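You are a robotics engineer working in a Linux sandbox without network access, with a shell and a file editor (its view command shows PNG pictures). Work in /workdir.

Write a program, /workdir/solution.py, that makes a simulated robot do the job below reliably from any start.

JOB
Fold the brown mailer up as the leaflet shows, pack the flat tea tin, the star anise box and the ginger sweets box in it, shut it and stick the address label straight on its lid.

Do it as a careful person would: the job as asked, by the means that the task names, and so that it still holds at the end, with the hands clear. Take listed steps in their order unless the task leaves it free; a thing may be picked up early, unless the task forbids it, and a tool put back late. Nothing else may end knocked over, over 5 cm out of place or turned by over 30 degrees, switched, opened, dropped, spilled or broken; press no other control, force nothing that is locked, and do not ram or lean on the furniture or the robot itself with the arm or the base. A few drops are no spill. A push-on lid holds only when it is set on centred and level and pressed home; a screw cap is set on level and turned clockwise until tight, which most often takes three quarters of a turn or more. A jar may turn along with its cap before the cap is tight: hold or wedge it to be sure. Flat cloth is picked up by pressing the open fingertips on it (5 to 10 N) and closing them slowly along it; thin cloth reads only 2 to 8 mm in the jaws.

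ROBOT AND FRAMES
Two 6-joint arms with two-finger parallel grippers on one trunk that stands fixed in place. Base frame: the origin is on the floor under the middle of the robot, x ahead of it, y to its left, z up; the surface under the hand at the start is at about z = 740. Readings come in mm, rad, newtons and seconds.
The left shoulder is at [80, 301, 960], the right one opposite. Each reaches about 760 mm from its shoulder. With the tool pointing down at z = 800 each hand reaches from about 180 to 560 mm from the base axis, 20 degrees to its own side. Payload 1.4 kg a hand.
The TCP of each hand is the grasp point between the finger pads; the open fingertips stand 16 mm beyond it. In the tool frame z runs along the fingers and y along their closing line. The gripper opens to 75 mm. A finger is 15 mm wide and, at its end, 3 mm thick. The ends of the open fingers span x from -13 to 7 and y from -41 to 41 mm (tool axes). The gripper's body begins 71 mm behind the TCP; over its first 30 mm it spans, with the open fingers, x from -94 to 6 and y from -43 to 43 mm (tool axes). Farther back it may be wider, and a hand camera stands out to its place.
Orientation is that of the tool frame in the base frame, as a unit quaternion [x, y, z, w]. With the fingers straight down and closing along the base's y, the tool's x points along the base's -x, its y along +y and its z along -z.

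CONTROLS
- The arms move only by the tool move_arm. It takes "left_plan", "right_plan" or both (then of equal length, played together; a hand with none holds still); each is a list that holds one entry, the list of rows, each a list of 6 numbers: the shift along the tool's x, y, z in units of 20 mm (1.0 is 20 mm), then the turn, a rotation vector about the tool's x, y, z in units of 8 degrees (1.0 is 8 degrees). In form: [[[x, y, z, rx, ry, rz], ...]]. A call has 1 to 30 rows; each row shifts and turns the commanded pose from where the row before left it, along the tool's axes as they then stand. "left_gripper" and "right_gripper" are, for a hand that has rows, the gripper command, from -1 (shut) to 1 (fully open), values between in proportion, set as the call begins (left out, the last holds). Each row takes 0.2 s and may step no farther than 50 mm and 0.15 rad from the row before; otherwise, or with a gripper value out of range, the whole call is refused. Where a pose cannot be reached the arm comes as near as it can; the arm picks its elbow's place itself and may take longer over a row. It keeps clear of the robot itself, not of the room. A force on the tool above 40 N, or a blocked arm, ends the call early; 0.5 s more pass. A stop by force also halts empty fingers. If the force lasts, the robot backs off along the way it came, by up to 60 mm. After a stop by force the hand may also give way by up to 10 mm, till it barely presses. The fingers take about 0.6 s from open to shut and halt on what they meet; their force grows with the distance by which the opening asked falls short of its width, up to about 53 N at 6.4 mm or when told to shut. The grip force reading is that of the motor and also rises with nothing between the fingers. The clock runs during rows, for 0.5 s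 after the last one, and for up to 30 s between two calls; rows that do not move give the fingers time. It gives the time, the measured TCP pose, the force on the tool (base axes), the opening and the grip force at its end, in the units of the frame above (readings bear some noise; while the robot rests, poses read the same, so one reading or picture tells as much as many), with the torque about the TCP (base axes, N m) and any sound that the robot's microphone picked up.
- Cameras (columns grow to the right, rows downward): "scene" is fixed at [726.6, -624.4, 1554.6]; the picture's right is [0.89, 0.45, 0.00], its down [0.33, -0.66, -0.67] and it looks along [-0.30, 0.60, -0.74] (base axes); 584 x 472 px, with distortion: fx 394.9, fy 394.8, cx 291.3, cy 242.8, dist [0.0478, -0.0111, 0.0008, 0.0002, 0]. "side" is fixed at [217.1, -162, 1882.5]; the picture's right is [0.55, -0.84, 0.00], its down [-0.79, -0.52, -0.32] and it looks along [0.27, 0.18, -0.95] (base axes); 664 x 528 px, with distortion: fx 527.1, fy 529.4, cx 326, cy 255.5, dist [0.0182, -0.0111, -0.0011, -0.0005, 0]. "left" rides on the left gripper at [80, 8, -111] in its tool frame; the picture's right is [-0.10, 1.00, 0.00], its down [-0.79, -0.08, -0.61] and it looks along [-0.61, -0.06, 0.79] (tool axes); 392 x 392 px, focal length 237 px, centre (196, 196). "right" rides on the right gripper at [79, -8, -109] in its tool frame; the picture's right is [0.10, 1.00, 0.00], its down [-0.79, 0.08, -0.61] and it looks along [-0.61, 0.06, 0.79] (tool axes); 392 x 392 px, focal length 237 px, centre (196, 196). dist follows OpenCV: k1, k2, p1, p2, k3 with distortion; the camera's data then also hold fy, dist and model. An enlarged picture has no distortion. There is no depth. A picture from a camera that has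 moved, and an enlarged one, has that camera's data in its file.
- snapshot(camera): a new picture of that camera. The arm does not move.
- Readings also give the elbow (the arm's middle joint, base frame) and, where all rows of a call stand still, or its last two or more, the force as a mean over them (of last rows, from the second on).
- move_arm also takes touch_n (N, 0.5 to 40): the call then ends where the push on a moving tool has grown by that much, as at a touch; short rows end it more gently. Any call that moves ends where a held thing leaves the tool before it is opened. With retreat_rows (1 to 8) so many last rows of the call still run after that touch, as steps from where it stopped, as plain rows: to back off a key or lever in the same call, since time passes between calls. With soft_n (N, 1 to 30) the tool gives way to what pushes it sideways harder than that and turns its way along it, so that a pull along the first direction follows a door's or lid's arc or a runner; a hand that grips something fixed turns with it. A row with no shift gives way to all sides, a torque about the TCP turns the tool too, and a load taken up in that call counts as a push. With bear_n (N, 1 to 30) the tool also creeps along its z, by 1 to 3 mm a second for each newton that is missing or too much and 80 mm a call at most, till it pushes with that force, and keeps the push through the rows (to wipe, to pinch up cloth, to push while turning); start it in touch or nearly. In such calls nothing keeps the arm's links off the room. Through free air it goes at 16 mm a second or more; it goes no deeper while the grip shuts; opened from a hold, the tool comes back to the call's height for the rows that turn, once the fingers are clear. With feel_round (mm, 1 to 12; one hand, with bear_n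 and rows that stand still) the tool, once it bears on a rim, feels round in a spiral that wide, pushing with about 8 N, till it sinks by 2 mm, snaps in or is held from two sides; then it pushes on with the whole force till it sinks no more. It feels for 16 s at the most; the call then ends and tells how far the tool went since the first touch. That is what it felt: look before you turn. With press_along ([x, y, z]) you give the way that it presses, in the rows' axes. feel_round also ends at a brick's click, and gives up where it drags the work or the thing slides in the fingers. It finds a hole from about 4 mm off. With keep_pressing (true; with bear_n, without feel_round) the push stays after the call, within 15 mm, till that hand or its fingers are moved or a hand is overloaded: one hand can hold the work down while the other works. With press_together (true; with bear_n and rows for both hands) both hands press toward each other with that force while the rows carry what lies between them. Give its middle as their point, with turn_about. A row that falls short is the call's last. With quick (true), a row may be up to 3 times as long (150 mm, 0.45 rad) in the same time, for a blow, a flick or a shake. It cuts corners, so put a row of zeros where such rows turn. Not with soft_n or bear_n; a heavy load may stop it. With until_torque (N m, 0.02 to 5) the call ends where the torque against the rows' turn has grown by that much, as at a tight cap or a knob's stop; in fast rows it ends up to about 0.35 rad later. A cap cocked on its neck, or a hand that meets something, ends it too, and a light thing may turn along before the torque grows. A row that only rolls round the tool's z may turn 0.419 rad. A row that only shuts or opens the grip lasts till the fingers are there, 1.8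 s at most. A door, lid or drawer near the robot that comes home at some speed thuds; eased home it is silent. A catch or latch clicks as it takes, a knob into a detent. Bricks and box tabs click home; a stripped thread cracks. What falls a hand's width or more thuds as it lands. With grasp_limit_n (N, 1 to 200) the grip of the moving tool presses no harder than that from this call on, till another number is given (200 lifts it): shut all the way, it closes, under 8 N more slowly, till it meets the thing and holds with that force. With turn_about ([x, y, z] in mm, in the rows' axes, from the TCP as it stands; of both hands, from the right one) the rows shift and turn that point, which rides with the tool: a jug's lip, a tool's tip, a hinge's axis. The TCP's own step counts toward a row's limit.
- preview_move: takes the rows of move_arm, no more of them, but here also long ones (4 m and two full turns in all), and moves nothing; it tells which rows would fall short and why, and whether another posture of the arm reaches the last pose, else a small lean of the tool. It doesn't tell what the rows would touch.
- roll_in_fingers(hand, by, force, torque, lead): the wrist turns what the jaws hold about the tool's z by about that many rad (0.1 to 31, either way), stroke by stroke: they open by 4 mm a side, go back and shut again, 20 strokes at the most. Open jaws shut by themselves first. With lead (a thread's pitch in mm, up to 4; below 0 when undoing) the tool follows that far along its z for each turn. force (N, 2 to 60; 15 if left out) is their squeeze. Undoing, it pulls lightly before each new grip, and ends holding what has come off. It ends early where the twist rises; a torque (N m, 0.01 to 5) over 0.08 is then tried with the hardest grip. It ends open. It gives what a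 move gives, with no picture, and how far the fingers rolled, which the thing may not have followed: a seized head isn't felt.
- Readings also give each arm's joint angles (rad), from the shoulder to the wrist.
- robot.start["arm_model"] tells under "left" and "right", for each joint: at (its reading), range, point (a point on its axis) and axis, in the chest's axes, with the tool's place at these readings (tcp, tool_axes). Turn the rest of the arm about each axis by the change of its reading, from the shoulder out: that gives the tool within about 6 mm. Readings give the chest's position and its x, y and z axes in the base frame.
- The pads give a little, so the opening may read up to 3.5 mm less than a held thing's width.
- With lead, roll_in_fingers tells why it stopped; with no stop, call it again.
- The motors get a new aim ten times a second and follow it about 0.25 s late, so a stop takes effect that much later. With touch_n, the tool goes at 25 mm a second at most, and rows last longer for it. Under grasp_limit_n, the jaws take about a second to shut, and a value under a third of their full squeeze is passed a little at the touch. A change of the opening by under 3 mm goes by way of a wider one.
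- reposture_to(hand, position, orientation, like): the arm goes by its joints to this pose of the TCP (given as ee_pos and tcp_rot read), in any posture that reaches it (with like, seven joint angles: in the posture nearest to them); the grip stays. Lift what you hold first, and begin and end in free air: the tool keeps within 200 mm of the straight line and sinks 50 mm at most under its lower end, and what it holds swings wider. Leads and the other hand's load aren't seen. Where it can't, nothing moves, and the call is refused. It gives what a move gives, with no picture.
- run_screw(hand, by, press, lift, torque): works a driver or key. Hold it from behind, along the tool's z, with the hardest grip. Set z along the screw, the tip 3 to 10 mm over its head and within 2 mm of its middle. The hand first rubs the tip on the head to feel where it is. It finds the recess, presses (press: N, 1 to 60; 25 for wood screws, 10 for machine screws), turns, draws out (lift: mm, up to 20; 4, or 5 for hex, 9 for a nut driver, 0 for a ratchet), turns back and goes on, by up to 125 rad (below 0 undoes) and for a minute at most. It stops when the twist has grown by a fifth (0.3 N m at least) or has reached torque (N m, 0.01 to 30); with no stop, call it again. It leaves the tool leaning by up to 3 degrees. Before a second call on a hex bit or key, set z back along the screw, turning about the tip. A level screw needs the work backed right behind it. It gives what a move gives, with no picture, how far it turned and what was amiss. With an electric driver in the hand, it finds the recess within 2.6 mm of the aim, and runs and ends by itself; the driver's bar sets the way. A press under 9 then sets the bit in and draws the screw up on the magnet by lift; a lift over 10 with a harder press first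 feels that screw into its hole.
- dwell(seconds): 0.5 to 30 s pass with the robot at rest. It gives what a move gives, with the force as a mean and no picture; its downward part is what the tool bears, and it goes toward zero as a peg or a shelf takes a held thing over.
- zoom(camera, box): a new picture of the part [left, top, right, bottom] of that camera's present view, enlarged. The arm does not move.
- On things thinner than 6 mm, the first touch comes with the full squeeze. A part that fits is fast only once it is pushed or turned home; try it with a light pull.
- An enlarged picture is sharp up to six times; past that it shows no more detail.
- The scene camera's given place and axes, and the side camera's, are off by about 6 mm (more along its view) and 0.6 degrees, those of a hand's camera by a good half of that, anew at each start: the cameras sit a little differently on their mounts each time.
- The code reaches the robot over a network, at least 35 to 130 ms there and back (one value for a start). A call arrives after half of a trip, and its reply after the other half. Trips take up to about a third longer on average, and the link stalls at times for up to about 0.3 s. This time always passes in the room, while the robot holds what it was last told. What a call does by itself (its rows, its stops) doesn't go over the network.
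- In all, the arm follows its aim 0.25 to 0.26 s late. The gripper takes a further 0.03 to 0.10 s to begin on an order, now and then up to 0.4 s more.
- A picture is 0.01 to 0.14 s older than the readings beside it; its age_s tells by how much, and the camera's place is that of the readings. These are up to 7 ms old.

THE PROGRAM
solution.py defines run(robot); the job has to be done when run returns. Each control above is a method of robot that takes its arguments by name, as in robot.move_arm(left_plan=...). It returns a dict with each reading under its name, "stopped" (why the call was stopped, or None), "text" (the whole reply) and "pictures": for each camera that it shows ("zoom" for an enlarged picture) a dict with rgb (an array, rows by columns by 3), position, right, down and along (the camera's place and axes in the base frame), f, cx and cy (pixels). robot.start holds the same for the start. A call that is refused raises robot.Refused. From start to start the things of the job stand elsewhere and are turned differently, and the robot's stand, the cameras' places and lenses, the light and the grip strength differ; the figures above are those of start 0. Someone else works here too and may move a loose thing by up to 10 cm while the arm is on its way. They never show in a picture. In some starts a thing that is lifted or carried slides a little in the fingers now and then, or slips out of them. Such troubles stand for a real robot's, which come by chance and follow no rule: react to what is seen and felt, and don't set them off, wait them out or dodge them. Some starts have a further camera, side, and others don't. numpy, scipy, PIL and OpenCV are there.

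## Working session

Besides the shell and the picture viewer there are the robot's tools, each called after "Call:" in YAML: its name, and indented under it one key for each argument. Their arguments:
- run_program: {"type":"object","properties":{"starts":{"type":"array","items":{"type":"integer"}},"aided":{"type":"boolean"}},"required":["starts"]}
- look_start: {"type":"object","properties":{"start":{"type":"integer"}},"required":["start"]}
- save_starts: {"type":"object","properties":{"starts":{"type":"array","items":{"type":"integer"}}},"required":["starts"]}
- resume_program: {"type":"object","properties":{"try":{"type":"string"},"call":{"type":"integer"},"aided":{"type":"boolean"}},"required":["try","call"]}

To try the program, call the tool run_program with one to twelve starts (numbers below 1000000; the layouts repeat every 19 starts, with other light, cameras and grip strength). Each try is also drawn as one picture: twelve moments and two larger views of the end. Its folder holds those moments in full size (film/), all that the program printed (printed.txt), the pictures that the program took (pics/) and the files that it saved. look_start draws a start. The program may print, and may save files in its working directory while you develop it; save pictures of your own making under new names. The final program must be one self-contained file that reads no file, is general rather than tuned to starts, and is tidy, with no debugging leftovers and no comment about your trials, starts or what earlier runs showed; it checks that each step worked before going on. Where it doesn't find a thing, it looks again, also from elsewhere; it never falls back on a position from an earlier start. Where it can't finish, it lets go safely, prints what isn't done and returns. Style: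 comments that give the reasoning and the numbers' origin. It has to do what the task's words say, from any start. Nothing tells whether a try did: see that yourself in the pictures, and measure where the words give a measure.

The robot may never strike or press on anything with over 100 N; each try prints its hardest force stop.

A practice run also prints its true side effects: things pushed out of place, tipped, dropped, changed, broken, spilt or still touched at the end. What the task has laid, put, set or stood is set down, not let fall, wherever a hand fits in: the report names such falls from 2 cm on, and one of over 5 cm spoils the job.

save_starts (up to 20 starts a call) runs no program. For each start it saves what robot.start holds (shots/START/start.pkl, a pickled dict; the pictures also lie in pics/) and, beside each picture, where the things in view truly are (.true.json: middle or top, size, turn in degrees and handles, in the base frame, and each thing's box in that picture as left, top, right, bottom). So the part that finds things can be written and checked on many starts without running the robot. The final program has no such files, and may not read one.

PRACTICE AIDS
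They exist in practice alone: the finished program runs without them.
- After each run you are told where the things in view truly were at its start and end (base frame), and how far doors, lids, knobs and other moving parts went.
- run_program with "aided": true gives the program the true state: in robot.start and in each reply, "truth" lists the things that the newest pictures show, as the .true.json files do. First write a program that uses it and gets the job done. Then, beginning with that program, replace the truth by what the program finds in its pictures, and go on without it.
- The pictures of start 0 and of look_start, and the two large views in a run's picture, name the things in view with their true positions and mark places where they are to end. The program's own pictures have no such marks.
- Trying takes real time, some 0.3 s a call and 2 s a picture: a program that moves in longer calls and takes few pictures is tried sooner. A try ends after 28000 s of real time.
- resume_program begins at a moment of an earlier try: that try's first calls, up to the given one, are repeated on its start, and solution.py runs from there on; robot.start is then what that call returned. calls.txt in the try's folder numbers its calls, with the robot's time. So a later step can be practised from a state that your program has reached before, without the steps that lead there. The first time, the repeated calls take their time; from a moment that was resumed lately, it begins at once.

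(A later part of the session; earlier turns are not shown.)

Call:
run_program:
  starts: [38,40,41,42,43,47,50,56]
  aided: true

```text
start 38: the program ran to its end; ended at 1604 s after 703 calls; force stops 4, the hardest at 40 N; side effects: none; picture: runs/054_start38/film.png
truly, at the start (base frame, mm): brown mailer middle [465.0, 142.0, 741.0], turned 118.0 degrees; flat tea tin middle [429.0, 566.0, 748.0], turned 43.0 degrees; brown mailer inside top [461.0, 140.0, 743.0], turned 118.0 degrees; star anise box middle [354.0, 437.0, 748.0], turned 95.0 degrees; ginger sweets box middle [568.0, 418.0, 748.0], turned -177.0 degrees; address label middle [527.0, -213.0, 815.0], turned -126.0 degrees; brown mailer tuck flap middle [222.0, 15.0, 741.0], turned to -0.0 degrees (shut 90.0, open 0.0); brown mailer lid middle [300.0, 56.0, 741.0], turned to -0.0 degrees (shut 90.0, open 0.0); brown mailer right inner wall middle [370.0, 322.0, 741.0], turned to 0.0 degrees (shut 90.0, open 0.0); brown mailer left lid wing middle [350.0, -40.0, 741.0], turned to 0.0 degrees (shut 90.0, open 0.0); brown mailer right wall top middle [388.0, 289.0, 741.0], turned to 0.0 degrees (shut 90.0, open 0.0); brown mailer right outer wall middle [405.0, 255.0, 741.0], turned to -0.0 degrees (shut 90.0, open 0.0); brown mailer back wall middle [382.0, 99.0, 741.0], turned to -0.0 degrees (shut 90.0, open 0.0); brown mailer right lid wing middle [250.0, 151.0, 741.0], turned to 0.0 degrees (shut 90.0, open 0.0); brown mailer left back ear middle [437.0, -4.0, 741.0], turned to 0.0 degrees (shut 90.0, open 0.0); brown mailer right front ear middle [492.0, 288.0, 741.0], turned to -0.0 degrees (shut 90.0, open 0.0)
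truly, at the end (base frame, mm): brown mailer middle [421.0, 108.0, 741.0], turned -83.0 degrees; flat tea tin middle [418.0, 109.0, 767.0], turned 97.0 degrees; brown mailer inside top [425.0, 108.0, 743.0], turned -83.0 degrees; star anise box middle [416.0, 138.0, 751.0], turned 97.0 degrees; ginger sweets box middle [423.0, 78.0, 751.0], turned 97.0 degrees; address label middle [422.0, 86.0, 810.0], turned -81.0 degrees; brown mailer left wall top middle [410.0, 197.0, 811.0], turned to 83.5 degrees (shut 90.0, open 0.0); brown mailer right wall top middle [432.0, 18.0, 811.0], turned to 81.4 degrees (shut 90.0, open 0.0); brown mailer left front ear middle [377.0, 193.0, 775.0], turned to 89.5 degrees (shut 90.0, open 0.0); brown mailer right front ear middle [399.0, 14.0, 775.0], turned to 89.5 degrees (shut 90.0, open 0.0); brown mailer left lid wing middle [413.0, 190.0, 782.0], turned to 89.2 degrees (shut 90.0, open 0.0); brown mailer left outer wall middle [409.0, 201.0, 776.0], turned to 89.6 degrees (shut 90.0, open 0.0); brown mailer left inner wall middle [410.0, 194.0, 777.0], turned to 95.8 degrees (shut 90.0, open 0.0); brown mailer right lid wing middle [433.0, 26.0, 782.0], turned to 89.2 degrees (shut 90.0, open 0.0); brown mailer right outer wall middle [432.0, 15.0, 776.0], turned to 89.7 degrees (shut 90.0, open 0.0); brown mailer right inner wall middle [431.0, 22.0, 778.0], turned to 97.9 degrees (shut 90.0, open 0.0)
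truly, parts that move: brown mailer tuck flap turns from 90 (shut) to 0 (open) degrees: -0 at the start, -0 to 128.6 on the way, 87.1 at the end; brown mailer lid turns from 90 (shut) to 0 (open) degrees: -0 at the start, -19.5 to 92.8 on the way, 92.4 at the end; brown mailer right inner wall turns from 90 (shut) to 0 (open) degrees: 0 at the start, 0 to 105.8 on the way, 97.9 at the end; brown mailer left lid wing turns from 90 (shut) to 0 (open) degrees: 0 at the start, 0 to 143.8 on the way, 89.2 at the end; brown mailer right wall top turns from 90 (shut) to 0 (open) degrees: 0 at the start, -0.2 to 98.2 on the way, 81.4 at the end; brown mailer right outer wall turns from 90 (shut) to 0 (open) degrees: -0 at the start, -0.3 to 90.4 on the way, 89.7 at the end; brown mailer back wall turns from 90 (shut) to 0 (open) degrees: -0 at the start, -0.4 to 107.7 on the way, 89.9 at the end; brown mailer right lid wing turns from 90 (shut) to 0 (open) degrees: 0 at the start, -1.4 to 149.1 on the way, 89.2 at the end
tag 231949-3936
    label at [ 0.4 -1.2  0.8] [100.]
#702 == stick_label t=1603: box 421,108,741 y-83
#703 == end t=1604: box 421,108,741 y-83 back=90 flap=87 front=89 LBear=90 LFear=90 Lliner=96 Lrim=84 Lwall=90 Lwing=89 lid=92 RBear=90 RFear=90 Rliner=98 Rrim=81 Rwall=90 Rwing=89
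 real 2526 cpu 191

start 40: the program ran to its end; ended at 1303 s after 589 calls; force stops 0; side effects: none; picture: runs/054_start40/film.png
truly, at the start (base frame, mm): brown mailer middle [387.0, 133.0, 741.0], turned -91.0 degrees; flat tea tin middle [520.0, 370.0, 748.0], turned -29.0 degrees; brown mailer inside top [391.0, 133.0, 743.0], turned -91.0 degrees; star anise box middle [628.0, 419.0, 748.0], turned 61.0 degrees; ginger sweets box middle [554.0, 556.0, 748.0], turned 32.0 degrees; address label middle [559.0, -215.0, 815.0], turned -67.0 degrees; brown mailer right front ear middle [293.0, 18.0, 741.0], turned to -0.0 degrees (shut 90.0, open 0.0); brown mailer left inner wall middle [390.0, 337.0, 741.0], turned to 0.0 degrees (shut 90.0, open 0.0); brown mailer left wall top middle [389.0, 299.0, 741.0], turned to 0.0 degrees (shut 90.0, open 0.0); brown mailer left front ear middle [297.0, 251.0, 741.0], turned to -0.0 degrees (shut 90.0, open 0.0); brown mailer left outer wall middle [389.0, 261.0, 741.0], turned to -0.0 degrees (shut 90.0, open 0.0); brown mailer front wall middle [294.0, 135.0, 741.0], turned to -0.0 degrees (shut 90.0, open 0.0); brown mailer right outer wall middle [385.0, 5.0, 741.0], turned to -0.0 degrees (shut 90.0, open 0.0); brown mailer right wall top middle [385.0, -32.0, 741.0], turned to 0.0 degrees (shut 90.0, open 0.0); brown mailer right inner wall middle [384.0, -70.0, 741.0], turned to 0.0 degrees (shut 90.0, open 0.0); brown mailer left back ear middle [481.0, 248.0, 741.0], turned to 0.0 degrees (shut 90.0, open 0.0)
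truly, at the end (base frame, mm): brown mailer middle [414.0, 101.0, 741.0], turned -89.0 degrees; flat tea tin middle [411.0, 104.0, 767.0], turned -88.0 degrees; brown mailer inside top [418.0, 101.0, 743.0], turned -89.0 degrees; star anise box middle [413.0, 134.0, 751.0], turned 92.0 degrees; ginger sweets box middle [415.0, 73.0, 751.0], turned 93.0 degrees; address label middle [414.0, 79.0, 810.0], turned -87.0 degrees; brown mailer right wall top middle [417.0, 11.0, 811.0], turned to 81.0 degrees (shut 90.0, open 0.0); brown mailer left wall top middle [412.0, 191.0, 810.0], turned to 93.0 degrees (shut 90.0, open 0.0); brown mailer right front ear middle [384.0, 10.0, 775.0], turned to 89.5 degrees (shut 90.0, open 0.0); brown mailer left front ear middle [379.0, 190.0, 775.0], turned to 89.5 degrees (shut 90.0, open 0.0); brown mailer left lid wing middle [414.0, 183.0, 782.0], turned to 89.1 degrees (shut 90.0, open 0.0); brown mailer right lid wing middle [418.0, 19.0, 782.0], turned to 89.2 degrees (shut 90.0, open 0.0); brown mailer left outer wall middle [412.0, 194.0, 776.0], turned to 89.6 degrees (shut 90.0, open 0.0); brown mailer right outer wall middle [417.0, 7.0, 776.0], turned to 89.7 degrees (shut 90.0, open 0.0); brown mailer right inner wall middle [417.0, 15.0, 778.0], turned to 98.4 degrees (shut 90.0, open 0.0); brown mailer left inner wall middle [412.0, 187.0, 776.0], turned to 86.4 degrees (shut 90.0, open 0.0)
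truly, parts that move: brown mailer right front ear turns from 90 (shut) to 0 (open) degrees: -0 at the start, -11.8 to 147.3 on the way, 89.5 at the end; brown mailer left inner wall turns from 90 (shut) to 0 (open) degrees: 0 at the start, -0.1 to 99.9 on the way, 86.4 at the end; brown mailer left wall top turns from 90 (shut) to 0 (open) degrees: 0 at the start, 0 to 97.9 on the way, 93 at the end; brown mailer left front ear turns from 90 (shut) to 0 (open) degrees: -0 at the start, -11.8 to 146.6 on the way, 89.5 at the end; brown mailer left outer wall turns from 90 (shut) to 0 (open) degrees: -0 at the start, -0 to 90.4 on the way, 89.6 at the end; brown mailer front wall turns from 90 (shut) to 0 (open) degrees: -0 at the start, -0 to 142 on the way, 89.1 at the end; brown mailer right outer wall turns from 90 (shut) to 0 (open) degrees: -0 at the start, -0 to 90.4 on the way, 89.7 at the end; brown mailer right wall top turns from 90 (shut) to 0 (open) degrees: 0 at the start, 0 to 97 on the way, 81 at the end
tag 231948-6953
    label at [0.8 0.  1.5] [94.]
#588 == stick_label t=1302: box 414,101,741 y-89
#589 == end t=1303: box 414,101,741 y-89 back=91 flap=88 front=89 LBear=90 LFear=90 Lliner=86 Lrim=93 Lwall=90 Lwing=89 lid=91 RBear=90 RFear=90 Rliner=98 Rrim=81 Rwall=90 Rwing=89
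 real 2271 cpu 168

start 41: the program ran to its end; ended at 1320 s after 565 calls; force stops 0; side effects: none; picture: runs/054_start41/film.png
truly, at the start (base frame, mm): brown mailer middle [358.0, -37.0, 741.0], turned -121.0 degrees; flat tea tin middle [669.0, 366.0, 748.0], turned -148.0 degrees; brown mailer inside top [361.0, -39.0, 743.0], turned -121.0 degrees; star anise box middle [335.0, 222.0, 748.0], turned -156.0 degrees; ginger sweets box middle [485.0, 285.0, 748.0], turned -82.0 degrees; address label middle [328.0, -391.0, 815.0], turned -99.0 degrees; brown mailer right outer wall middle [293.0, -147.0, 741.0], turned to -0.0 degrees (shut 90.0, open 0.0); brown mailer right wall top middle [273.0, -180.0, 741.0], turned to 0.0 degrees (shut 90.0, open 0.0); brown mailer right back ear middle [378.0, -184.0, 741.0], turned to 0.0 degrees (shut 90.0, open 0.0); brown mailer right front ear middle [219.0, -90.0, 741.0], turned to -0.0 degrees (shut 90.0, open 0.0); brown mailer right inner wall middle [255.0, -212.0, 741.0], turned to 0.0 degrees (shut 90.0, open 0.0); brown mailer back wall middle [439.0, -85.0, 741.0], turned to -0.0 degrees (shut 90.0, open 0.0); brown mailer front wall middle [278.0, 10.0, 741.0], turned to 0.0 degrees (shut 90.0, open 0.0); brown mailer right lid wing middle [463.0, -225.0, 741.0], turned to 0.0 degrees (shut 90.0, open 0.0); brown mailer lid middle [518.0, -132.0, 741.0], turned to -0.0 degrees (shut 90.0, open 0.0); brown mailer left outer wall middle [423.0, 73.0, 741.0], turned to -0.0 degrees (shut 90.0, open 0.0)
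truly, at the end (base frame, mm): brown mailer middle [388.0, 111.0, 741.0], turned -77.0 degrees; flat tea tin middle [386.0, 109.0, 767.0], turned -79.0 degrees; star anise box middle [382.0, 138.0, 751.0], turned -77.0 degrees; ginger sweets box middle [397.0, 79.0, 751.0], turned -79.0 degrees; address label middle [394.0, 90.0, 812.0], turned -76.0 degrees; brown mailer left wall top middle [367.0, 199.0, 811.0], turned to 80.2 degrees (shut 90.0, open 0.0); brown mailer left front ear middle [335.0, 191.0, 775.0], turned to 89.5 degrees (shut 90.0, open 0.0); brown mailer right wall top middle [408.0, 23.0, 811.0], turned to 80.9 degrees (shut 90.0, open 0.0); brown mailer left lid wing middle [369.0, 191.0, 785.0], turned to 89.1 degrees (shut 90.0, open 0.0); brown mailer left outer wall middle [366.0, 202.0, 776.0], turned to 89.7 degrees (shut 90.0, open 0.0); brown mailer left inner wall middle [368.0, 195.0, 778.0], turned to 99.1 degrees (shut 90.0, open 0.0); brown mailer right front ear middle [376.0, 16.0, 775.0], turned to 89.5 degrees (shut 90.0, open 0.0); brown mailer left back ear middle [398.0, 206.0, 774.0], turned to 89.5 degrees (shut 90.0, open 0.0); brown mailer right lid wing middle [406.0, 31.0, 785.0], turned to 89.1 degrees (shut 90.0, open 0.0); brown mailer lid middle [388.0, 111.0, 810.0], turned to 89.1 degrees (shut 90.0, open 0.0); brown mailer right outer wall middle [409.0, 20.0, 776.0], turned to 89.7 degrees (shut 90.0, open 0.0)
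truly, parts that move: brown mailer right outer wall turns from 90 (shut) to 0 (open) degrees: -0 at the start, -0 to 90.4 on the way, 89.7 at the end; brown mailer right wall top turns from 90 (shut) to 0 (open) degrees: 0 at the start, 0 to 96.5 on the way, 80.9 at the end; brown mailer right back ear turns from 90 (shut) to 0 (open) degrees: 0 at the start, -21.6 to 141.3 on the way, 89.5 at the end; brown mailer right front ear turns from 90 (shut) to 0 (open) degrees: -0 at the start, -11.5 to 151.9 on the way, 89.5 at the end; brown mailer right inner wall turns from 90 (shut) to 0 (open) degrees: 0 at the start, 0 to 109.8 on the way, 98.5 at the end; brown mailer back wall turns from 90 (shut) to 0 (open) degrees: -0 at the start, -0.4 to 106.5 on the way, 91.1 at the end; brown mailer front wall turns from 90 (shut) to 0 (open) degrees: 0 at the start, 0 to 141.9 on the way, 89.1 at the end; brown mailer right lid wing turns from 90 (shut) to 0 (open) degrees: 0 at the start, 0 to 150.1 on the way, 89.1 at the end
tag 231949-1048
    label at [2.7 2.7 1.5] [99.5]
#564 == stick_label t=1319: box 388,111,741 y-77
#565 == end t=1320: box 388,111,741 y-77 back=91 flap=90 front=89 LBear=90 LFear=90 Lliner=99 Lrim=80 Lwall=90 Lwing=89 lid=89 RBear=90 RFear=90 Rliner=98 Rrim=81 Rwall=90 Rwing=89
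 real 2247 cpu 163

start 42: the program ran to its end; ended at 558 s after 221 calls; force stops 0; side effects: parcel front is still touched; picture: runs/054_start42/film.png
truly, at the start (base frame, mm): brown mailer middle [428.0, 95.0, 741.0], turned -82.0 degrees; flat tea tin middle [436.0, 382.0, 748.0], turned 7.0 degrees; brown mailer inside top [432.0, 95.0, 743.0], turned -82.0 degrees; star anise box middle [437.0, 534.0, 748.0], turned -7.0 degrees; ginger sweets box middle [537.0, 342.0, 748.0], turned -10.0 degrees; address label middle [394.0, -283.0, 815.0], turned -84.0 degrees; brown mailer right front ear middle [353.0, -33.0, 741.0], turned to -0.0 degrees (shut 90.0, open 0.0); brown mailer front wall middle [336.0, 82.0, 741.0], turned to 0.0 degrees (shut 90.0, open 0.0); brown mailer left inner wall middle [401.0, 296.0, 741.0], turned to 0.0 degrees (shut 90.0, open 0.0); brown mailer left wall top middle [406.0, 259.0, 741.0], turned to 0.0 degrees (shut 90.0, open 0.0); brown mailer right outer wall middle [446.0, -32.0, 741.0], turned to -0.0 degrees (shut 90.0, open 0.0); brown mailer right wall top middle [451.0, -70.0, 741.0], turned to 0.0 degrees (shut 90.0, open 0.0); brown mailer left outer wall middle [411.0, 222.0, 741.0], turned to -0.0 degrees (shut 90.0, open 0.0); brown mailer right inner wall middle [456.0, -107.0, 741.0], turned to 0.0 degrees (shut 90.0, open 0.0); brown mailer left front ear middle [322.0, 198.0, 741.0], turned to -0.0 degrees (shut 90.0, open 0.0); brown mailer left back ear middle [504.0, 222.0, 741.0], turned to 0.0 degrees (shut 90.0, open 0.0)
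truly, at the end (base frame, mm): brown mailer middle [433.0, 80.0, 743.0], turned -82.0 degrees; flat tea tin middle [351.0, 427.0, 748.0], turned 116.0 degrees; brown mailer inside top [437.0, 81.0, 745.0], turned -82.0 degrees; star anise box middle [437.0, 534.0, 748.0], turned -7.0 degrees; ginger sweets box middle [553.0, 360.0, 748.0], turned -82.0 degrees; address label middle [394.0, -283.0, 815.0], turned -84.0 degrees; brown mailer front wall middle [340.0, 67.0, 741.0], turned to 1.7 degrees (shut 90.0, open 0.0); brown mailer left front ear middle [325.0, 182.0, 742.0], turned to 0.1 degrees (shut 90.0, open 0.0); brown mailer left outer wall middle [414.0, 207.0, 744.0], turned to 0.5 degrees (shut 90.0, open 0.0); brown mailer right front ear middle [358.0, -48.0, 742.0], turned to 0.0 degrees (shut 90.0, open 0.0); brown mailer left wall top middle [409.0, 244.0, 744.0], turned to 0.0 degrees (shut 90.0, open 0.0); brown mailer right outer wall middle [451.0, -46.0, 744.0], turned to 0.4 degrees (shut 90.0, open 0.0); brown mailer back wall middle [525.0, 94.0, 745.0], turned to -2.3 degrees (shut 90.0, open 0.0); brown mailer left inner wall middle [403.0, 281.0, 744.0], turned to -0.0 degrees (shut 90.0, open 0.0); brown mailer left back ear middle [507.0, 209.0, 745.0], turned to -0.0 degrees (shut 90.0, open 0.0); brown mailer right wall top middle [457.0, -84.0, 744.0], turned to 0.1 degrees (shut 90.0, open 0.0)
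truly, parts that move: brown mailer right front ear turns from 90 (shut) to 0 (open) degrees: -0 at the start, -0.3 to -0 on the way, 0 at the end; brown mailer front wall turns from 90 (shut) to 0 (open) degrees: 0 at the start, 0 to 52.2 on the way, 1.7 at the end; brown mailer left inner wall turns from 90 (shut) to 0 (open) degrees: 0 at the start, 0 to 0 on the way, -0 at the end; brown mailer left wall top turns from 90 (shut) to 0 (open) degrees: 0 at the start, 0 to 0.1 on the way, 0 at the end; brown mailer right outer wall turns from 90 (shut) to 0 (open) degrees: -0 at the start, -0 to 2.6 on the way, 0.4 at the end; brown mailer right wall top turns from 90 (shut) to 0 (open) degrees: 0 at the start, 0 to 0.2 on the way, 0.1 at the end; brown mailer left outer wall turns from 90 (shut) to 0 (open) degrees: -0 at the start, -0 to 2.9 on the way, 0.5 at the end; brown mailer right inner wall turns from 90 (shut) to 0 (open) degrees: 0 at the start, 0 to 0 on the way, -0 at the end
tag 231948-1479
#220 look start_: 422,91,-82 sh 87 tilt2 front=2
TROUBLE raise_walls the front would not stay folded ['ensure', 'start_back', 'ensure']
#221 == end t=558: box 433,80,743 y-82 tilt2 back=-2 front=2 Lwing=25
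 real 802 cpu 53

start 43: the program ran to its end; ended at 841 s after 324 calls; force stops 0; side effects: parcel front is still touched; picture: runs/054_start43/film.png
truly, at the start (base frame, mm): brown mailer middle [351.0, 77.0, 741.0], turned -101.0 degrees; flat tea tin middle [357.0, 367.0, 748.0], turned 117.0 degrees; brown mailer inside top [355.0, 76.0, 743.0], turned -101.0 degrees; star anise box middle [500.0, 462.0, 748.0], turned 99.0 degrees; ginger sweets box middle [573.0, 297.0, 748.0], turned -51.0 degrees; address label middle [387.0, -320.0, 815.0], turned -79.0 degrees; brown mailer right front ear middle [238.0, -20.0, 741.0], turned to -0.0 degrees (shut 90.0, open 0.0); brown mailer right outer wall middle [327.0, -49.0, 741.0], turned to -0.0 degrees (shut 90.0, open 0.0); brown mailer right wall top middle [319.0, -86.0, 741.0], turned to 0.0 degrees (shut 90.0, open 0.0); brown mailer front wall middle [259.0, 94.0, 741.0], turned to 0.0 degrees (shut 90.0, open 0.0); brown mailer right inner wall middle [312.0, -123.0, 741.0], turned to 0.0 degrees (shut 90.0, open 0.0); brown mailer left front ear middle [283.0, 208.0, 741.0], turned to -0.0 degrees (shut 90.0, open 0.0); brown mailer right back ear middle [419.0, -55.0, 741.0], turned to 0.0 degrees (shut 90.0, open 0.0); brown mailer left wall top middle [383.0, 239.0, 741.0], turned to 0.0 degrees (shut 90.0, open 0.0); brown mailer left inner wall middle [390.0, 276.0, 741.0], turned to 0.0 degrees (shut 90.0, open 0.0); brown mailer left outer wall middle [375.0, 202.0, 741.0], turned to -0.0 degrees (shut 90.0, open 0.0)
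truly, at the end (base frame, mm): brown mailer middle [406.0, 113.0, 742.0], turned -80.0 degrees; flat tea tin middle [341.0, 444.0, 748.0], turned 116.0 degrees; brown mailer inside top [410.0, 113.0, 743.0], turned -80.0 degrees; star anise box middle [500.0, 462.0, 748.0], turned 99.0 degrees; ginger sweets box middle [577.0, 385.0, 748.0], turned -81.0 degrees; address label middle [387.0, -320.0, 815.0], turned -79.0 degrees; brown mailer front wall middle [347.0, 102.0, 776.0], turned to 89.8 degrees (shut 90.0, open 0.0); brown mailer right front ear middle [389.0, 17.0, 775.0], turned to 86.0 degrees (shut 90.0, open 0.0); brown mailer right back ear middle [457.0, 26.0, 777.0], turned to 80.1 degrees (shut 90.0, open 0.0); brown mailer right outer wall middle [428.0, -13.0, 747.0], turned to 8.2 degrees (shut 90.0, open 0.0); brown mailer back wall middle [467.0, 123.0, 776.0], turned to 85.1 degrees (shut 90.0, open 0.0); brown mailer left front ear middle [358.0, 196.0, 775.0], turned to 87.8 degrees (shut 90.0, open 0.0); brown mailer right wall top middle [434.0, -50.0, 752.0], turned to 0.9 degrees (shut 90.0, open 0.0); brown mailer lid middle [473.0, 124.0, 868.0], turned to 1.9 degrees (shut 90.0, open 0.0); brown mailer left back ear middle [425.0, 210.0, 777.0], turned to 84.9 degrees (shut 90.0, open 0.0); brown mailer right lid wing middle [492.0, 18.0, 868.0], turned to -0.7 degrees (shut 90.0, open 0.0)
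truly, parts that move: brown mailer right front ear turns from 90 (shut) to 0 (open) degrees: -0 at the start, -14.6 to 146.5 on the way, 86 at the end; brown mailer right outer wall turns from 90 (shut) to 0 (open) degrees: -0 at the start, -0 to 12.6 on the way, 8.2 at the end; brown mailer right wall top turns from 90 (shut) to 0 (open) degrees: 0 at the start, 0 to 1.1 on the way, 0.9 at the end; brown mailer front wall turns from 90 (shut) to 0 (open) degrees: 0 at the start, 0 to 143.3 on the way, 89.8 at the end; brown mailer right inner wall turns from 90 (shut) to 0 (open) degrees: 0 at the start, 0 to 1.2 on the way, 1 at the end; brown mailer left front ear turns from 90 (shut) to 0 (open) degrees: -0 at the start, -14.6 to 148.4 on the way, 87.8 at the end; brown mailer right back ear turns from 90 (shut) to 0 (open) degrees: 0 at the start, -20.7 to 137.2 on the way, 80.1 at the end; brown mailer left wall top turns from 90 (shut) to 0 (open) degrees: 0 at the start, 0 to 7 on the way, 1.3 at the end
tag 231948-6332
#323 look crease: 406,108,-80 sh 76 back=84
TROUBLE fold_left the back would not stay folded ['lock_side', 'ensure']
#324 == end t=840: box 406,113,742 y-80 back=85 front=90 LBear=85 LFear=88 Lliner=1 Lrim=1 Lwall=40 Lwing=10 lid=2 RBear=80 RFear=86 Rliner=1 Rwall=8
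 real 1526 cpu 123

start 47: the program ran to its end; ended at 1110 s after 499 calls; force stops 1, the hardest at 42 N; side effects: none; picture: runs/054_start47/film.png
truly, at the start (base frame, mm): brown mailer middle [420.0, -100.0, 741.0], turned -52.0 degrees; flat tea tin middle [385.0, 172.0, 748.0], turned -117.0 degrees; brown mailer inside top [423.0, -98.0, 743.0], turned -52.0 degrees; star anise box middle [449.0, 340.0, 748.0], turned 46.0 degrees; ginger sweets box middle [513.0, 212.0, 748.0], turned 125.0 degrees; address label middle [355.0, -408.0, 815.0], turned -52.0 degrees; brown mailer front wall middle [346.0, -158.0, 741.0], turned to 0.0 degrees (shut 90.0, open 0.0); brown mailer left front ear middle [275.0, -66.0, 741.0], turned to -0.0 degrees (shut 90.0, open 0.0); brown mailer left outer wall middle [341.0, 0.0, 741.0], turned to -0.0 degrees (shut 90.0, open 0.0); brown mailer right front ear middle [419.0, -249.0, 741.0], turned to -0.0 degrees (shut 90.0, open 0.0); brown mailer left wall top middle [317.0, 30.0, 741.0], turned to -0.0 degrees (shut 90.0, open 0.0); brown mailer right outer wall middle [499.0, -201.0, 741.0], turned to -0.0 degrees (shut 90.0, open 0.0); brown mailer left inner wall middle [294.0, 59.0, 741.0], turned to 0.0 degrees (shut 90.0, open 0.0); brown mailer back wall middle [493.0, -42.0, 741.0], turned to -0.0 degrees (shut 90.0, open 0.0); label feeder middle [385.0, -385.0, 777.0], turned -52.0 degrees; brown mailer left back ear middle [420.0, 48.0, 741.0], turned to 0.0 degrees (shut 90.0, open 0.0)
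truly, at the end (base frame, mm): brown mailer middle [609.0, 206.0, 741.0], turned -83.0 degrees; flat tea tin middle [608.0, 201.0, 762.0], turned -83.0 degrees; brown mailer inside top [613.0, 207.0, 743.0], turned -83.0 degrees; star anise box middle [605.0, 237.0, 751.0], turned 97.0 degrees; ginger sweets box middle [396.0, 80.0, 748.0], turned 101.0 degrees; address label middle [355.0, -408.0, 815.0], turned -52.0 degrees; label feeder middle [385.0, -385.0, 777.0], turned -52.0 degrees; brown mailer left wall top middle [598.0, 296.0, 811.0], turned to 82.5 degrees (shut 90.0, open 0.0); brown mailer right wall top middle [621.0, 117.0, 811.0], turned to 82.5 degrees (shut 90.0, open 0.0); brown mailer left lid wing middle [660.0, 321.0, 868.0], turned to 9.8 degrees (shut 90.0, open 0.0); brown mailer left outer wall middle [598.0, 299.0, 776.0], turned to 89.6 degrees (shut 90.0, open 0.0); brown mailer left inner wall middle [599.0, 292.0, 777.0], turned to 96.9 degrees (shut 90.0, open 0.0); brown mailer right outer wall middle [621.0, 114.0, 776.0], turned to 89.6 degrees (shut 90.0, open 0.0); brown mailer front wall middle [551.0, 199.0, 776.0], turned to 90.0 degrees (shut 90.0, open 0.0); brown mailer right inner wall middle [620.0, 121.0, 777.0], turned to 96.8 degrees (shut 90.0, open 0.0)
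truly, parts that move: brown mailer front wall turns from 90 (shut) to 0 (open) degrees: 0 at the start, 0 to 142.6 on the way, 90 at the end; brown mailer left front ear turns from 90 (shut) to 0 (open) degrees: -0 at the start, -12.9 to 152 on the way, 89.5 at the end; brown mailer left outer wall turns from 90 (shut) to 0 (open) degrees: -0 at the start, -0 to 90.4 on the way, 89.6 at the end; brown mailer right front ear turns from 90 (shut) to 0 (open) degrees: -0 at the start, -12.9 to 149.8 on the way, 89.5 at the end; brown mailer left wall top turns from 90 (shut) to 0 (open) degrees: -0 at the start, -0.1 to 99.4 on the way, 82.5 at the end; brown mailer right outer wall turns from 90 (shut) to 0 (open) degrees: -0 at the start, -0 to 90.4 on the way, 89.6 at the end; brown mailer left inner wall turns from 90 (shut) to 0 (open) degrees: 0 at the start, 0 to 103 on the way, 96.9 at the end; brown mailer back wall turns from 90 (shut) to 0 (open) degrees: -0 at the start, -0.4 to 107.4 on the way, 85.7 at the end
tag 231948-1553
    found flat t err 20,0,-2 sh 4,29,3,4,7,17,0,5
TROUBLE pack_goods not to be seen: the flat tea tin ['pack', 'transfer', 'survey']
#499 == end t=1110: box 609,206,741 y-83 back=86 front=90 LBear=90 LFear=90 Lliner=97 Lrim=82 Lwall=90 Lwing=10 RBear=90 RFear=90 Rliner=97 Rrim=82 Rwall=90
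 real 1963 cpu 143

start 50: the program ran to its end; ended at 1286 s after 557 calls; force stops 0; side effects: none; picture: runs/054_start50/film.png
truly, at the start (base frame, mm): brown mailer middle [344.0, 92.0, 741.0], turned -97.0 degrees; flat tea tin middle [301.0, 560.0, 748.0], turned -135.0 degrees; brown mailer inside top [348.0, 91.0, 743.0], turned -97.0 degrees; star anise box middle [436.0, 432.0, 748.0], turned 154.0 degrees; ginger sweets box middle [563.0, 283.0, 748.0], turned 60.0 degrees; address label middle [409.0, -266.0, 815.0], turned -65.0 degrees; brown mailer right front ear middle [239.0, -13.0, 741.0], turned to -0.0 degrees (shut 90.0, open 0.0); brown mailer right outer wall middle [329.0, -36.0, 741.0], turned to -0.0 degrees (shut 90.0, open 0.0); brown mailer right wall top middle [325.0, -73.0, 741.0], turned to 0.0 degrees (shut 90.0, open 0.0); brown mailer right inner wall middle [320.0, -110.0, 741.0], turned to 0.0 degrees (shut 90.0, open 0.0); brown mailer front wall middle [252.0, 102.0, 741.0], turned to 0.0 degrees (shut 90.0, open 0.0); brown mailer right back ear middle [422.0, -35.0, 741.0], turned to 0.0 degrees (shut 90.0, open 0.0); brown mailer back wall middle [437.0, 81.0, 741.0], turned to -0.0 degrees (shut 90.0, open 0.0); brown mailer left inner wall middle [368.0, 293.0, 741.0], turned to 0.0 degrees (shut 90.0, open 0.0); brown mailer left wall top middle [364.0, 256.0, 741.0], turned to 0.0 degrees (shut 90.0, open 0.0); brown mailer right lid wing middle [516.0, -37.0, 741.0], turned to 0.0 degrees (shut 90.0, open 0.0)
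truly, at the end (base frame, mm): brown mailer middle [418.0, 112.0, 741.0], turned -79.0 degrees; brown mailer inside top [422.0, 112.0, 743.0], turned -79.0 degrees; star anise box middle [414.0, 144.0, 751.0], turned 100.0 degrees; ginger sweets box middle [423.0, 83.0, 751.0], turned 101.0 degrees; address label middle [428.0, 89.0, 811.0], turned -79.0 degrees; brown mailer left wall top middle [402.0, 200.0, 811.0], turned to 79.5 degrees (shut 90.0, open 0.0); brown mailer left front ear middle [369.0, 194.0, 775.0], turned to 89.5 degrees (shut 90.0, open 0.0); brown mailer right wall top middle [435.0, 23.0, 811.0], turned to 80.0 degrees (shut 90.0, open 0.0); brown mailer left lid wing middle [404.0, 193.0, 783.0], turned to 89.1 degrees (shut 90.0, open 0.0); brown mailer left outer wall middle [401.0, 203.0, 776.0], turned to 89.7 degrees (shut 90.0, open 0.0); brown mailer left inner wall middle [402.0, 196.0, 778.0], turned to 99.8 degrees (shut 90.0, open 0.0); brown mailer right front ear middle [403.0, 17.0, 775.0], turned to 89.5 degrees (shut 90.0, open 0.0); brown mailer left back ear middle [433.0, 206.0, 774.0], turned to 89.5 degrees (shut 90.0, open 0.0); brown mailer right lid wing middle [434.0, 31.0, 783.0], turned to 90.7 degrees (shut 90.0, open 0.0); brown mailer lid middle [419.0, 112.0, 809.0], turned to 90.2 degrees (shut 90.0, open 0.0); brown mailer right outer wall middle [436.0, 20.0, 776.0], turned to 89.7 degrees (shut 90.0, open 0.0)
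truly, parts that move: brown mailer right front ear turns from 90 (shut) to 0 (open) degrees: -0 at the start, -11.6 to 151.6 on the way, 89.5 at the end; brown mailer right outer wall turns from 90 (shut) to 0 (open) degrees: -0 at the start, -0 to 90.4 on the way, 89.7 at the end; brown mailer right wall top turns from 90 (shut) to 0 (open) degrees: 0 at the start, 0 to 91.2 on the way, 80 at the end; brown mailer right inner wall turns from 90 (shut) to 0 (open) degrees: 0 at the start, 0 to 100.5 on the way, 99.4 at the end; brown mailer front wall turns from 90 (shut) to 0 (open) degrees: 0 at the start, 0 to 141.9 on the way, 89.2 at the end; brown mailer right back ear turns from 90 (shut) to 0 (open) degrees: 0 at the start, -21.3 to 138.8 on the way, 89.5 at the end; brown mailer back wall turns from 90 (shut) to 0 (open) degrees: -0 at the start, -0.4 to 107.2 on the way, 91.1 at the end; brown mailer left inner wall turns from 90 (shut) to 0 (open) degrees: 0 at the start, 0 to 110.5 on the way, 99.8 at the end
tag 231949-1446
    label at [ 4.8  5.9 -0.2] [99.8]
#556 == stick_label t=1285: box 418,112,741 y-79 flap=90
#557 == end t=1286: box 418,112,741 y-79 back=91 flap=90 front=89 LBear=90 LFear=90 Lliner=100 Lrim=80 Lwall=90 Lwing=89 lid=90 RBear=90 RFear=90 Rliner=99 Rrim=80 Rwall=90 Rwing=91
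 real 2243 cpu 169

start 56: the program ran to its end; ended at 1434 s after 625 calls; force stops 0; side effects: none; picture: runs/054_start56/film.png
truly, at the start (base frame, mm): brown mailer middle [496.0, 230.0, 741.0], turned 164.0 degrees; flat tea tin middle [309.0, 488.0, 748.0], turned -35.0 degrees; brown mailer inside top [495.0, 226.0, 743.0], turned 164.0 degrees; star anise box middle [415.0, 584.0, 748.0], turned 31.0 degrees; ginger sweets box middle [548.0, 422.0, 748.0], turned -14.0 degrees; address label middle [504.0, -234.0, 815.0], turned -108.0 degrees; brown mailer right lid wing middle [340.0, 82.0, 741.0], turned to 0.0 degrees (shut 90.0, open 0.0); brown mailer right front ear middle [410.0, 351.0, 741.0], turned to -0.0 degrees (shut 90.0, open 0.0); brown mailer right inner wall middle [301.0, 287.0, 741.0], turned to 0.0 degrees (shut 90.0, open 0.0); brown mailer right wall top middle [337.0, 276.0, 741.0], turned to 0.0 degrees (shut 90.0, open 0.0); brown mailer tuck flap middle [419.0, -33.0, 741.0], turned to -0.0 degrees (shut 90.0, open 0.0); brown mailer right outer wall middle [373.0, 266.0, 741.0], turned to -0.0 degrees (shut 90.0, open 0.0); brown mailer lid middle [444.0, 52.0, 741.0], turned to -0.0 degrees (shut 90.0, open 0.0); brown mailer right back ear middle [358.0, 174.0, 741.0], turned to 0.0 degrees (shut 90.0, open 0.0); brown mailer back wall middle [470.0, 140.0, 741.0], turned to -0.0 degrees (shut 90.0, open 0.0); brown mailer front wall middle [522.0, 319.0, 741.0], turned to 0.0 degrees (shut 90.0, open 0.0)
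truly, at the end (base frame, mm): brown mailer middle [418.0, 111.0, 741.0], turned -83.0 degrees; flat tea tin middle [424.0, 113.0, 767.0], turned -83.0 degrees; brown mailer inside top [422.0, 112.0, 743.0], turned -83.0 degrees; star anise box middle [413.0, 141.0, 751.0], turned -83.0 degrees; ginger sweets box middle [417.0, 82.0, 751.0], turned -83.0 degrees; address label middle [421.0, 89.0, 810.0], turned -82.0 degrees; brown mailer left wall top middle [407.0, 201.0, 810.0], turned to 92.8 degrees (shut 90.0, open 0.0); brown mailer right wall top middle [430.0, 22.0, 811.0], turned to 81.1 degrees (shut 90.0, open 0.0); brown mailer left front ear middle [374.0, 197.0, 775.0], turned to 89.5 degrees (shut 90.0, open 0.0); brown mailer left lid wing middle [410.0, 193.0, 782.0], turned to 89.1 degrees (shut 90.0, open 0.0); brown mailer left outer wall middle [407.0, 204.0, 776.0], turned to 89.6 degrees (shut 90.0, open 0.0); brown mailer right front ear middle [397.0, 18.0, 775.0], turned to 89.5 degrees (shut 90.0, open 0.0); brown mailer left inner wall middle [408.0, 197.0, 776.0], turned to 86.6 degrees (shut 90.0, open 0.0); brown mailer right lid wing middle [431.0, 30.0, 782.0], turned to 89.2 degrees (shut 90.0, open 0.0); brown mailer right outer wall middle [430.0, 19.0, 776.0], turned to 89.7 degrees (shut 90.0, open 0.0); brown mailer right inner wall middle [429.0, 26.0, 778.0], turned to 98.2 degrees (shut 90.0, open 0.0)
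truly, parts that move: brown mailer right lid wing turns from 90 (shut) to 0 (open) degrees: 0 at the start, -0.1 to 146.9 on the way, 89.2 at the end; brown mailer right front ear turns from 90 (shut) to 0 (open) degrees: -0 at the start, -17.2 to 155.6 on the way, 89.5 at the end; brown mailer right inner wall turns from 90 (shut) to 0 (open) degrees: 0 at the start, 0 to 100.8 on the way, 98.2 at the end; brown mailer right wall top turns from 90 (shut) to 0 (open) degrees: 0 at the start, -0.1 to 96 on the way, 81.1 at the end; brown mailer tuck flap turns from 90 (shut) to 0 (open) degrees: -0 at the start, -3.7 to 129.1 on the way, 87.5 at the end; brown mailer right outer wall turns from 90 (shut) to 0 (open) degrees: -0 at the start, -0 to 90.4 on the way, 89.7 at the end; brown mailer lid turns from 90 (shut) to 0 (open) degrees: -0 at the start, -22.2 to 92.8 on the way, 92.1 at the end; brown mailer right back ear turns from 90 (shut) to 0 (open) degrees: 0 at the start, -22.2 to 142.1 on the way, 89.5 at the end
tag 231949-3252
    label at [1.4 0.7 0.3] [100.]
#624 == stick_label t=1433: box 418,111,741 y-83
#625 == end t=1434: box 418,111,741 y-83 back=90 flap=88 front=90 LBear=90 LFear=90 Lliner=87 Lrim=93 Lwall=90 Lwing=89 lid=92 RBear=90 RFear=90 Rliner=98 Rrim=81 Rwall=90 Rwing=89
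 real 2391 cpu 179
```

```bash
cd /workdir && sed -n '/== lay_out/,$p' runs/054_start42/log.txt | cut -c1-190; echo ------43; sed -n '/== turn_ears_in/,$p' runs/054_start43/log.txt | cut -c1-190; echo -----47;  sed -n '/== fold_right/,$p' runs/054_start47/log.txt | cut -c1-190
```

```text
#122 == lay_out t=233: box 434,85,742 y-81
#132 look lift_w: 424,96,-82 sh 89 Lwing=9
    l fold the left wing cost max 1.7 at 1, mean 1.1
#140 swept: box 414,80,787 y-83 tilt50 back=9 front=49 Lwall=1 Lwing=24 lid=4 |l tip -117,75,216 err 0,2,-6 F -2,5,-1
#147 look start_: 424,93,-83 sh 89 tilt2 front=2
#158 look lift_w: 422,93,-83 sh 86 front=9 Lwing=18
#165 swept: box 409,78,789 y-83 tilt52 back=7 front=52 Lwall=2 Lwing=31 lid=4 |l tip -114,63,224 err 1,-0,-2 F -2,6,-1
#171 look start_: 422,92,-83 sh 87 tilt2 front=2
#182 look lift_w: 421,93,-82 sh 86 front=10 Lwing=21
#190 swept: box 409,77,788 y-82 tilt51 back=7 front=51 Lwall=2 Lwing=35 lid=3 |l tip -113,64,223 err 1,2,-3 F -3,5,-1
#196 look start_: 421,90,-82 sh 86 tilt2 front=2
#207 look lift_w: 421,91,-82 sh 84 front=10 Lwing=23
#214 swept: box 410,77,787 y-82 tilt51 back=8 front=50 Lwall=2 Lwing=42 lid=4 |l tip -113,63,227 err 1,1,-0 F -2,5,-2
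#220 look start_: 422,91,-82 sh 87 tilt2 front=2
TROUBLE raise_walls the front would not stay folded ['ensure', 'start_back', 'ensure']
#221 == end t=558: box 433,80,743 y-82 tilt2 back=-2 front=2 Lwing=25
------43
#283 == turn_ears_in t=723: box 409,112,742 y-81 tilt1
#286 swept: LBear=88 LFear=89 Lliner=6 Lrim=7 Lwall=87 |l tip -89,-11,132 err -0,0,1 F -2,3,-1
#291 look crease: 410,107,-80 sh 76 tilt1 Lwall=41
#294 swept: box 407,111,744 y-80 tilt2 back=91 front=92 Lliner=1 Lrim=1 lid=8 Rwall=8 |l tip -62,34,197 err -0,2,1 F -1,5,-1
#299 look crease: 408,107,-80 sh 74 back=84 Rwall=9
#302 swept: box 406,112,744 y-80 tilt2 back=92 front=92 lid=8 Rwall=6 |l tip -63,31,198 err -0,1,2 F 1,-5,-1
#307 look crease: 407,107,-80 sh 76 back=84
#310 swept: box 405,112,744 y-80 tilt2 back=92 front=92 lid=8 Rwall=6 |l tip -63,31,197 err -1,2,1 F 0,-3,-1
#315 look crease: 407,108,-80 sh 75 back=84
#318 swept: back=92 front=92 lid=9 Rwall=6 |l tip -62,30,196 err 0,1,0 F -1,-2,-0
#323 look crease: 406,108,-80 sh 76 back=84
TROUBLE fold_left the back would not stay folded ['lock_side', 'ensure']
#324 == end t=840: box 406,113,742 y-80 back=85 front=90 LBear=85 LFear=88 Lliner=1 Lrim=1 Lwall=40 Lwing=10 lid=2 RBear=80 RFear=86 Rliner=1 Rwall=8
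-----47
#415 == fold_right t=964: box 396,108,741 y-80
    l set the ginger sweets box down cost max 2.2 at 0, mean 2.2
    found ginger err -7,-2,0 sh 87
#418 resync: |l tip -359,144,52 err -0,-2,-6 F 2,-6,1 op 74.4
    found ginger err 2,-1,0 sh 86
    found ginger err 1,-3,0 sh 91
#425 gripped: |l tip -362,220,31 err -0,-1,-2 F -0,-0,-2 op 47.6
    found ginger err 23,4,3 sh 45
    l set the ginger sweets box down cost max 2.2 at 0, mean 2.2
    l reach the ginger sweets box cost max 3.1 at 1, mean 1.5
    found ginger err 16,12,-73 sh 28
    found ginger err 3,-1,1 sh 51
    found ginger err 4,-1,-1 sh 50
#445 gripped: box 609,206,741 y-83 lid=-0 |l tip -30,227,34 err -1,-1,-2 F 4,10,-3 op 47.6
    found ginger err -2,-0,0 sh 79
#456 look pack: 423,136,-78 sh 1 ERR 43,-210,6 back=104
#456 look pack: 627,202,-84 sh 74 RBear=78
    l set the star anise box down cost max 2.2 at 0, mean 2.2
    found star a err 1,-0,0 sh 96
#461 gripped: |l tip -187,-68,31 err -0,-2,-1 F 1,0,-2 op 44.7
    found star a err 1,-1,-0 sh 69
#473 look pack: 627,202,-84 sh 76
    found flat t err 2,1,-0 sh 81
#478 gripped: |l tip -268,-238,29 err 1,-2,-1 F 0,0,-4 op 51.5
    found flat t err 2,-4,-2 sh 26
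    found flat t err 15,35,-3 sh 26,0,16,16
    found flat t err 15,4,-19 sh 9,13,10,12,2,15
    found flat t err 20,0,-2 sh 4,29,3,4,7,17,0,5
TROUBLE pack_goods not to be seen: the flat tea tin ['pack', 'transfer', 'survey']
#499 == end t=1110: box 609,206,741 y-83 back=86 front=90 LBear=90 LFear=90 Lliner=97 Lrim=82 Lwall=90 Lwing=10 RBear=90 RFear=90 Rliner=97 Rrim=82 Rwall=90
```

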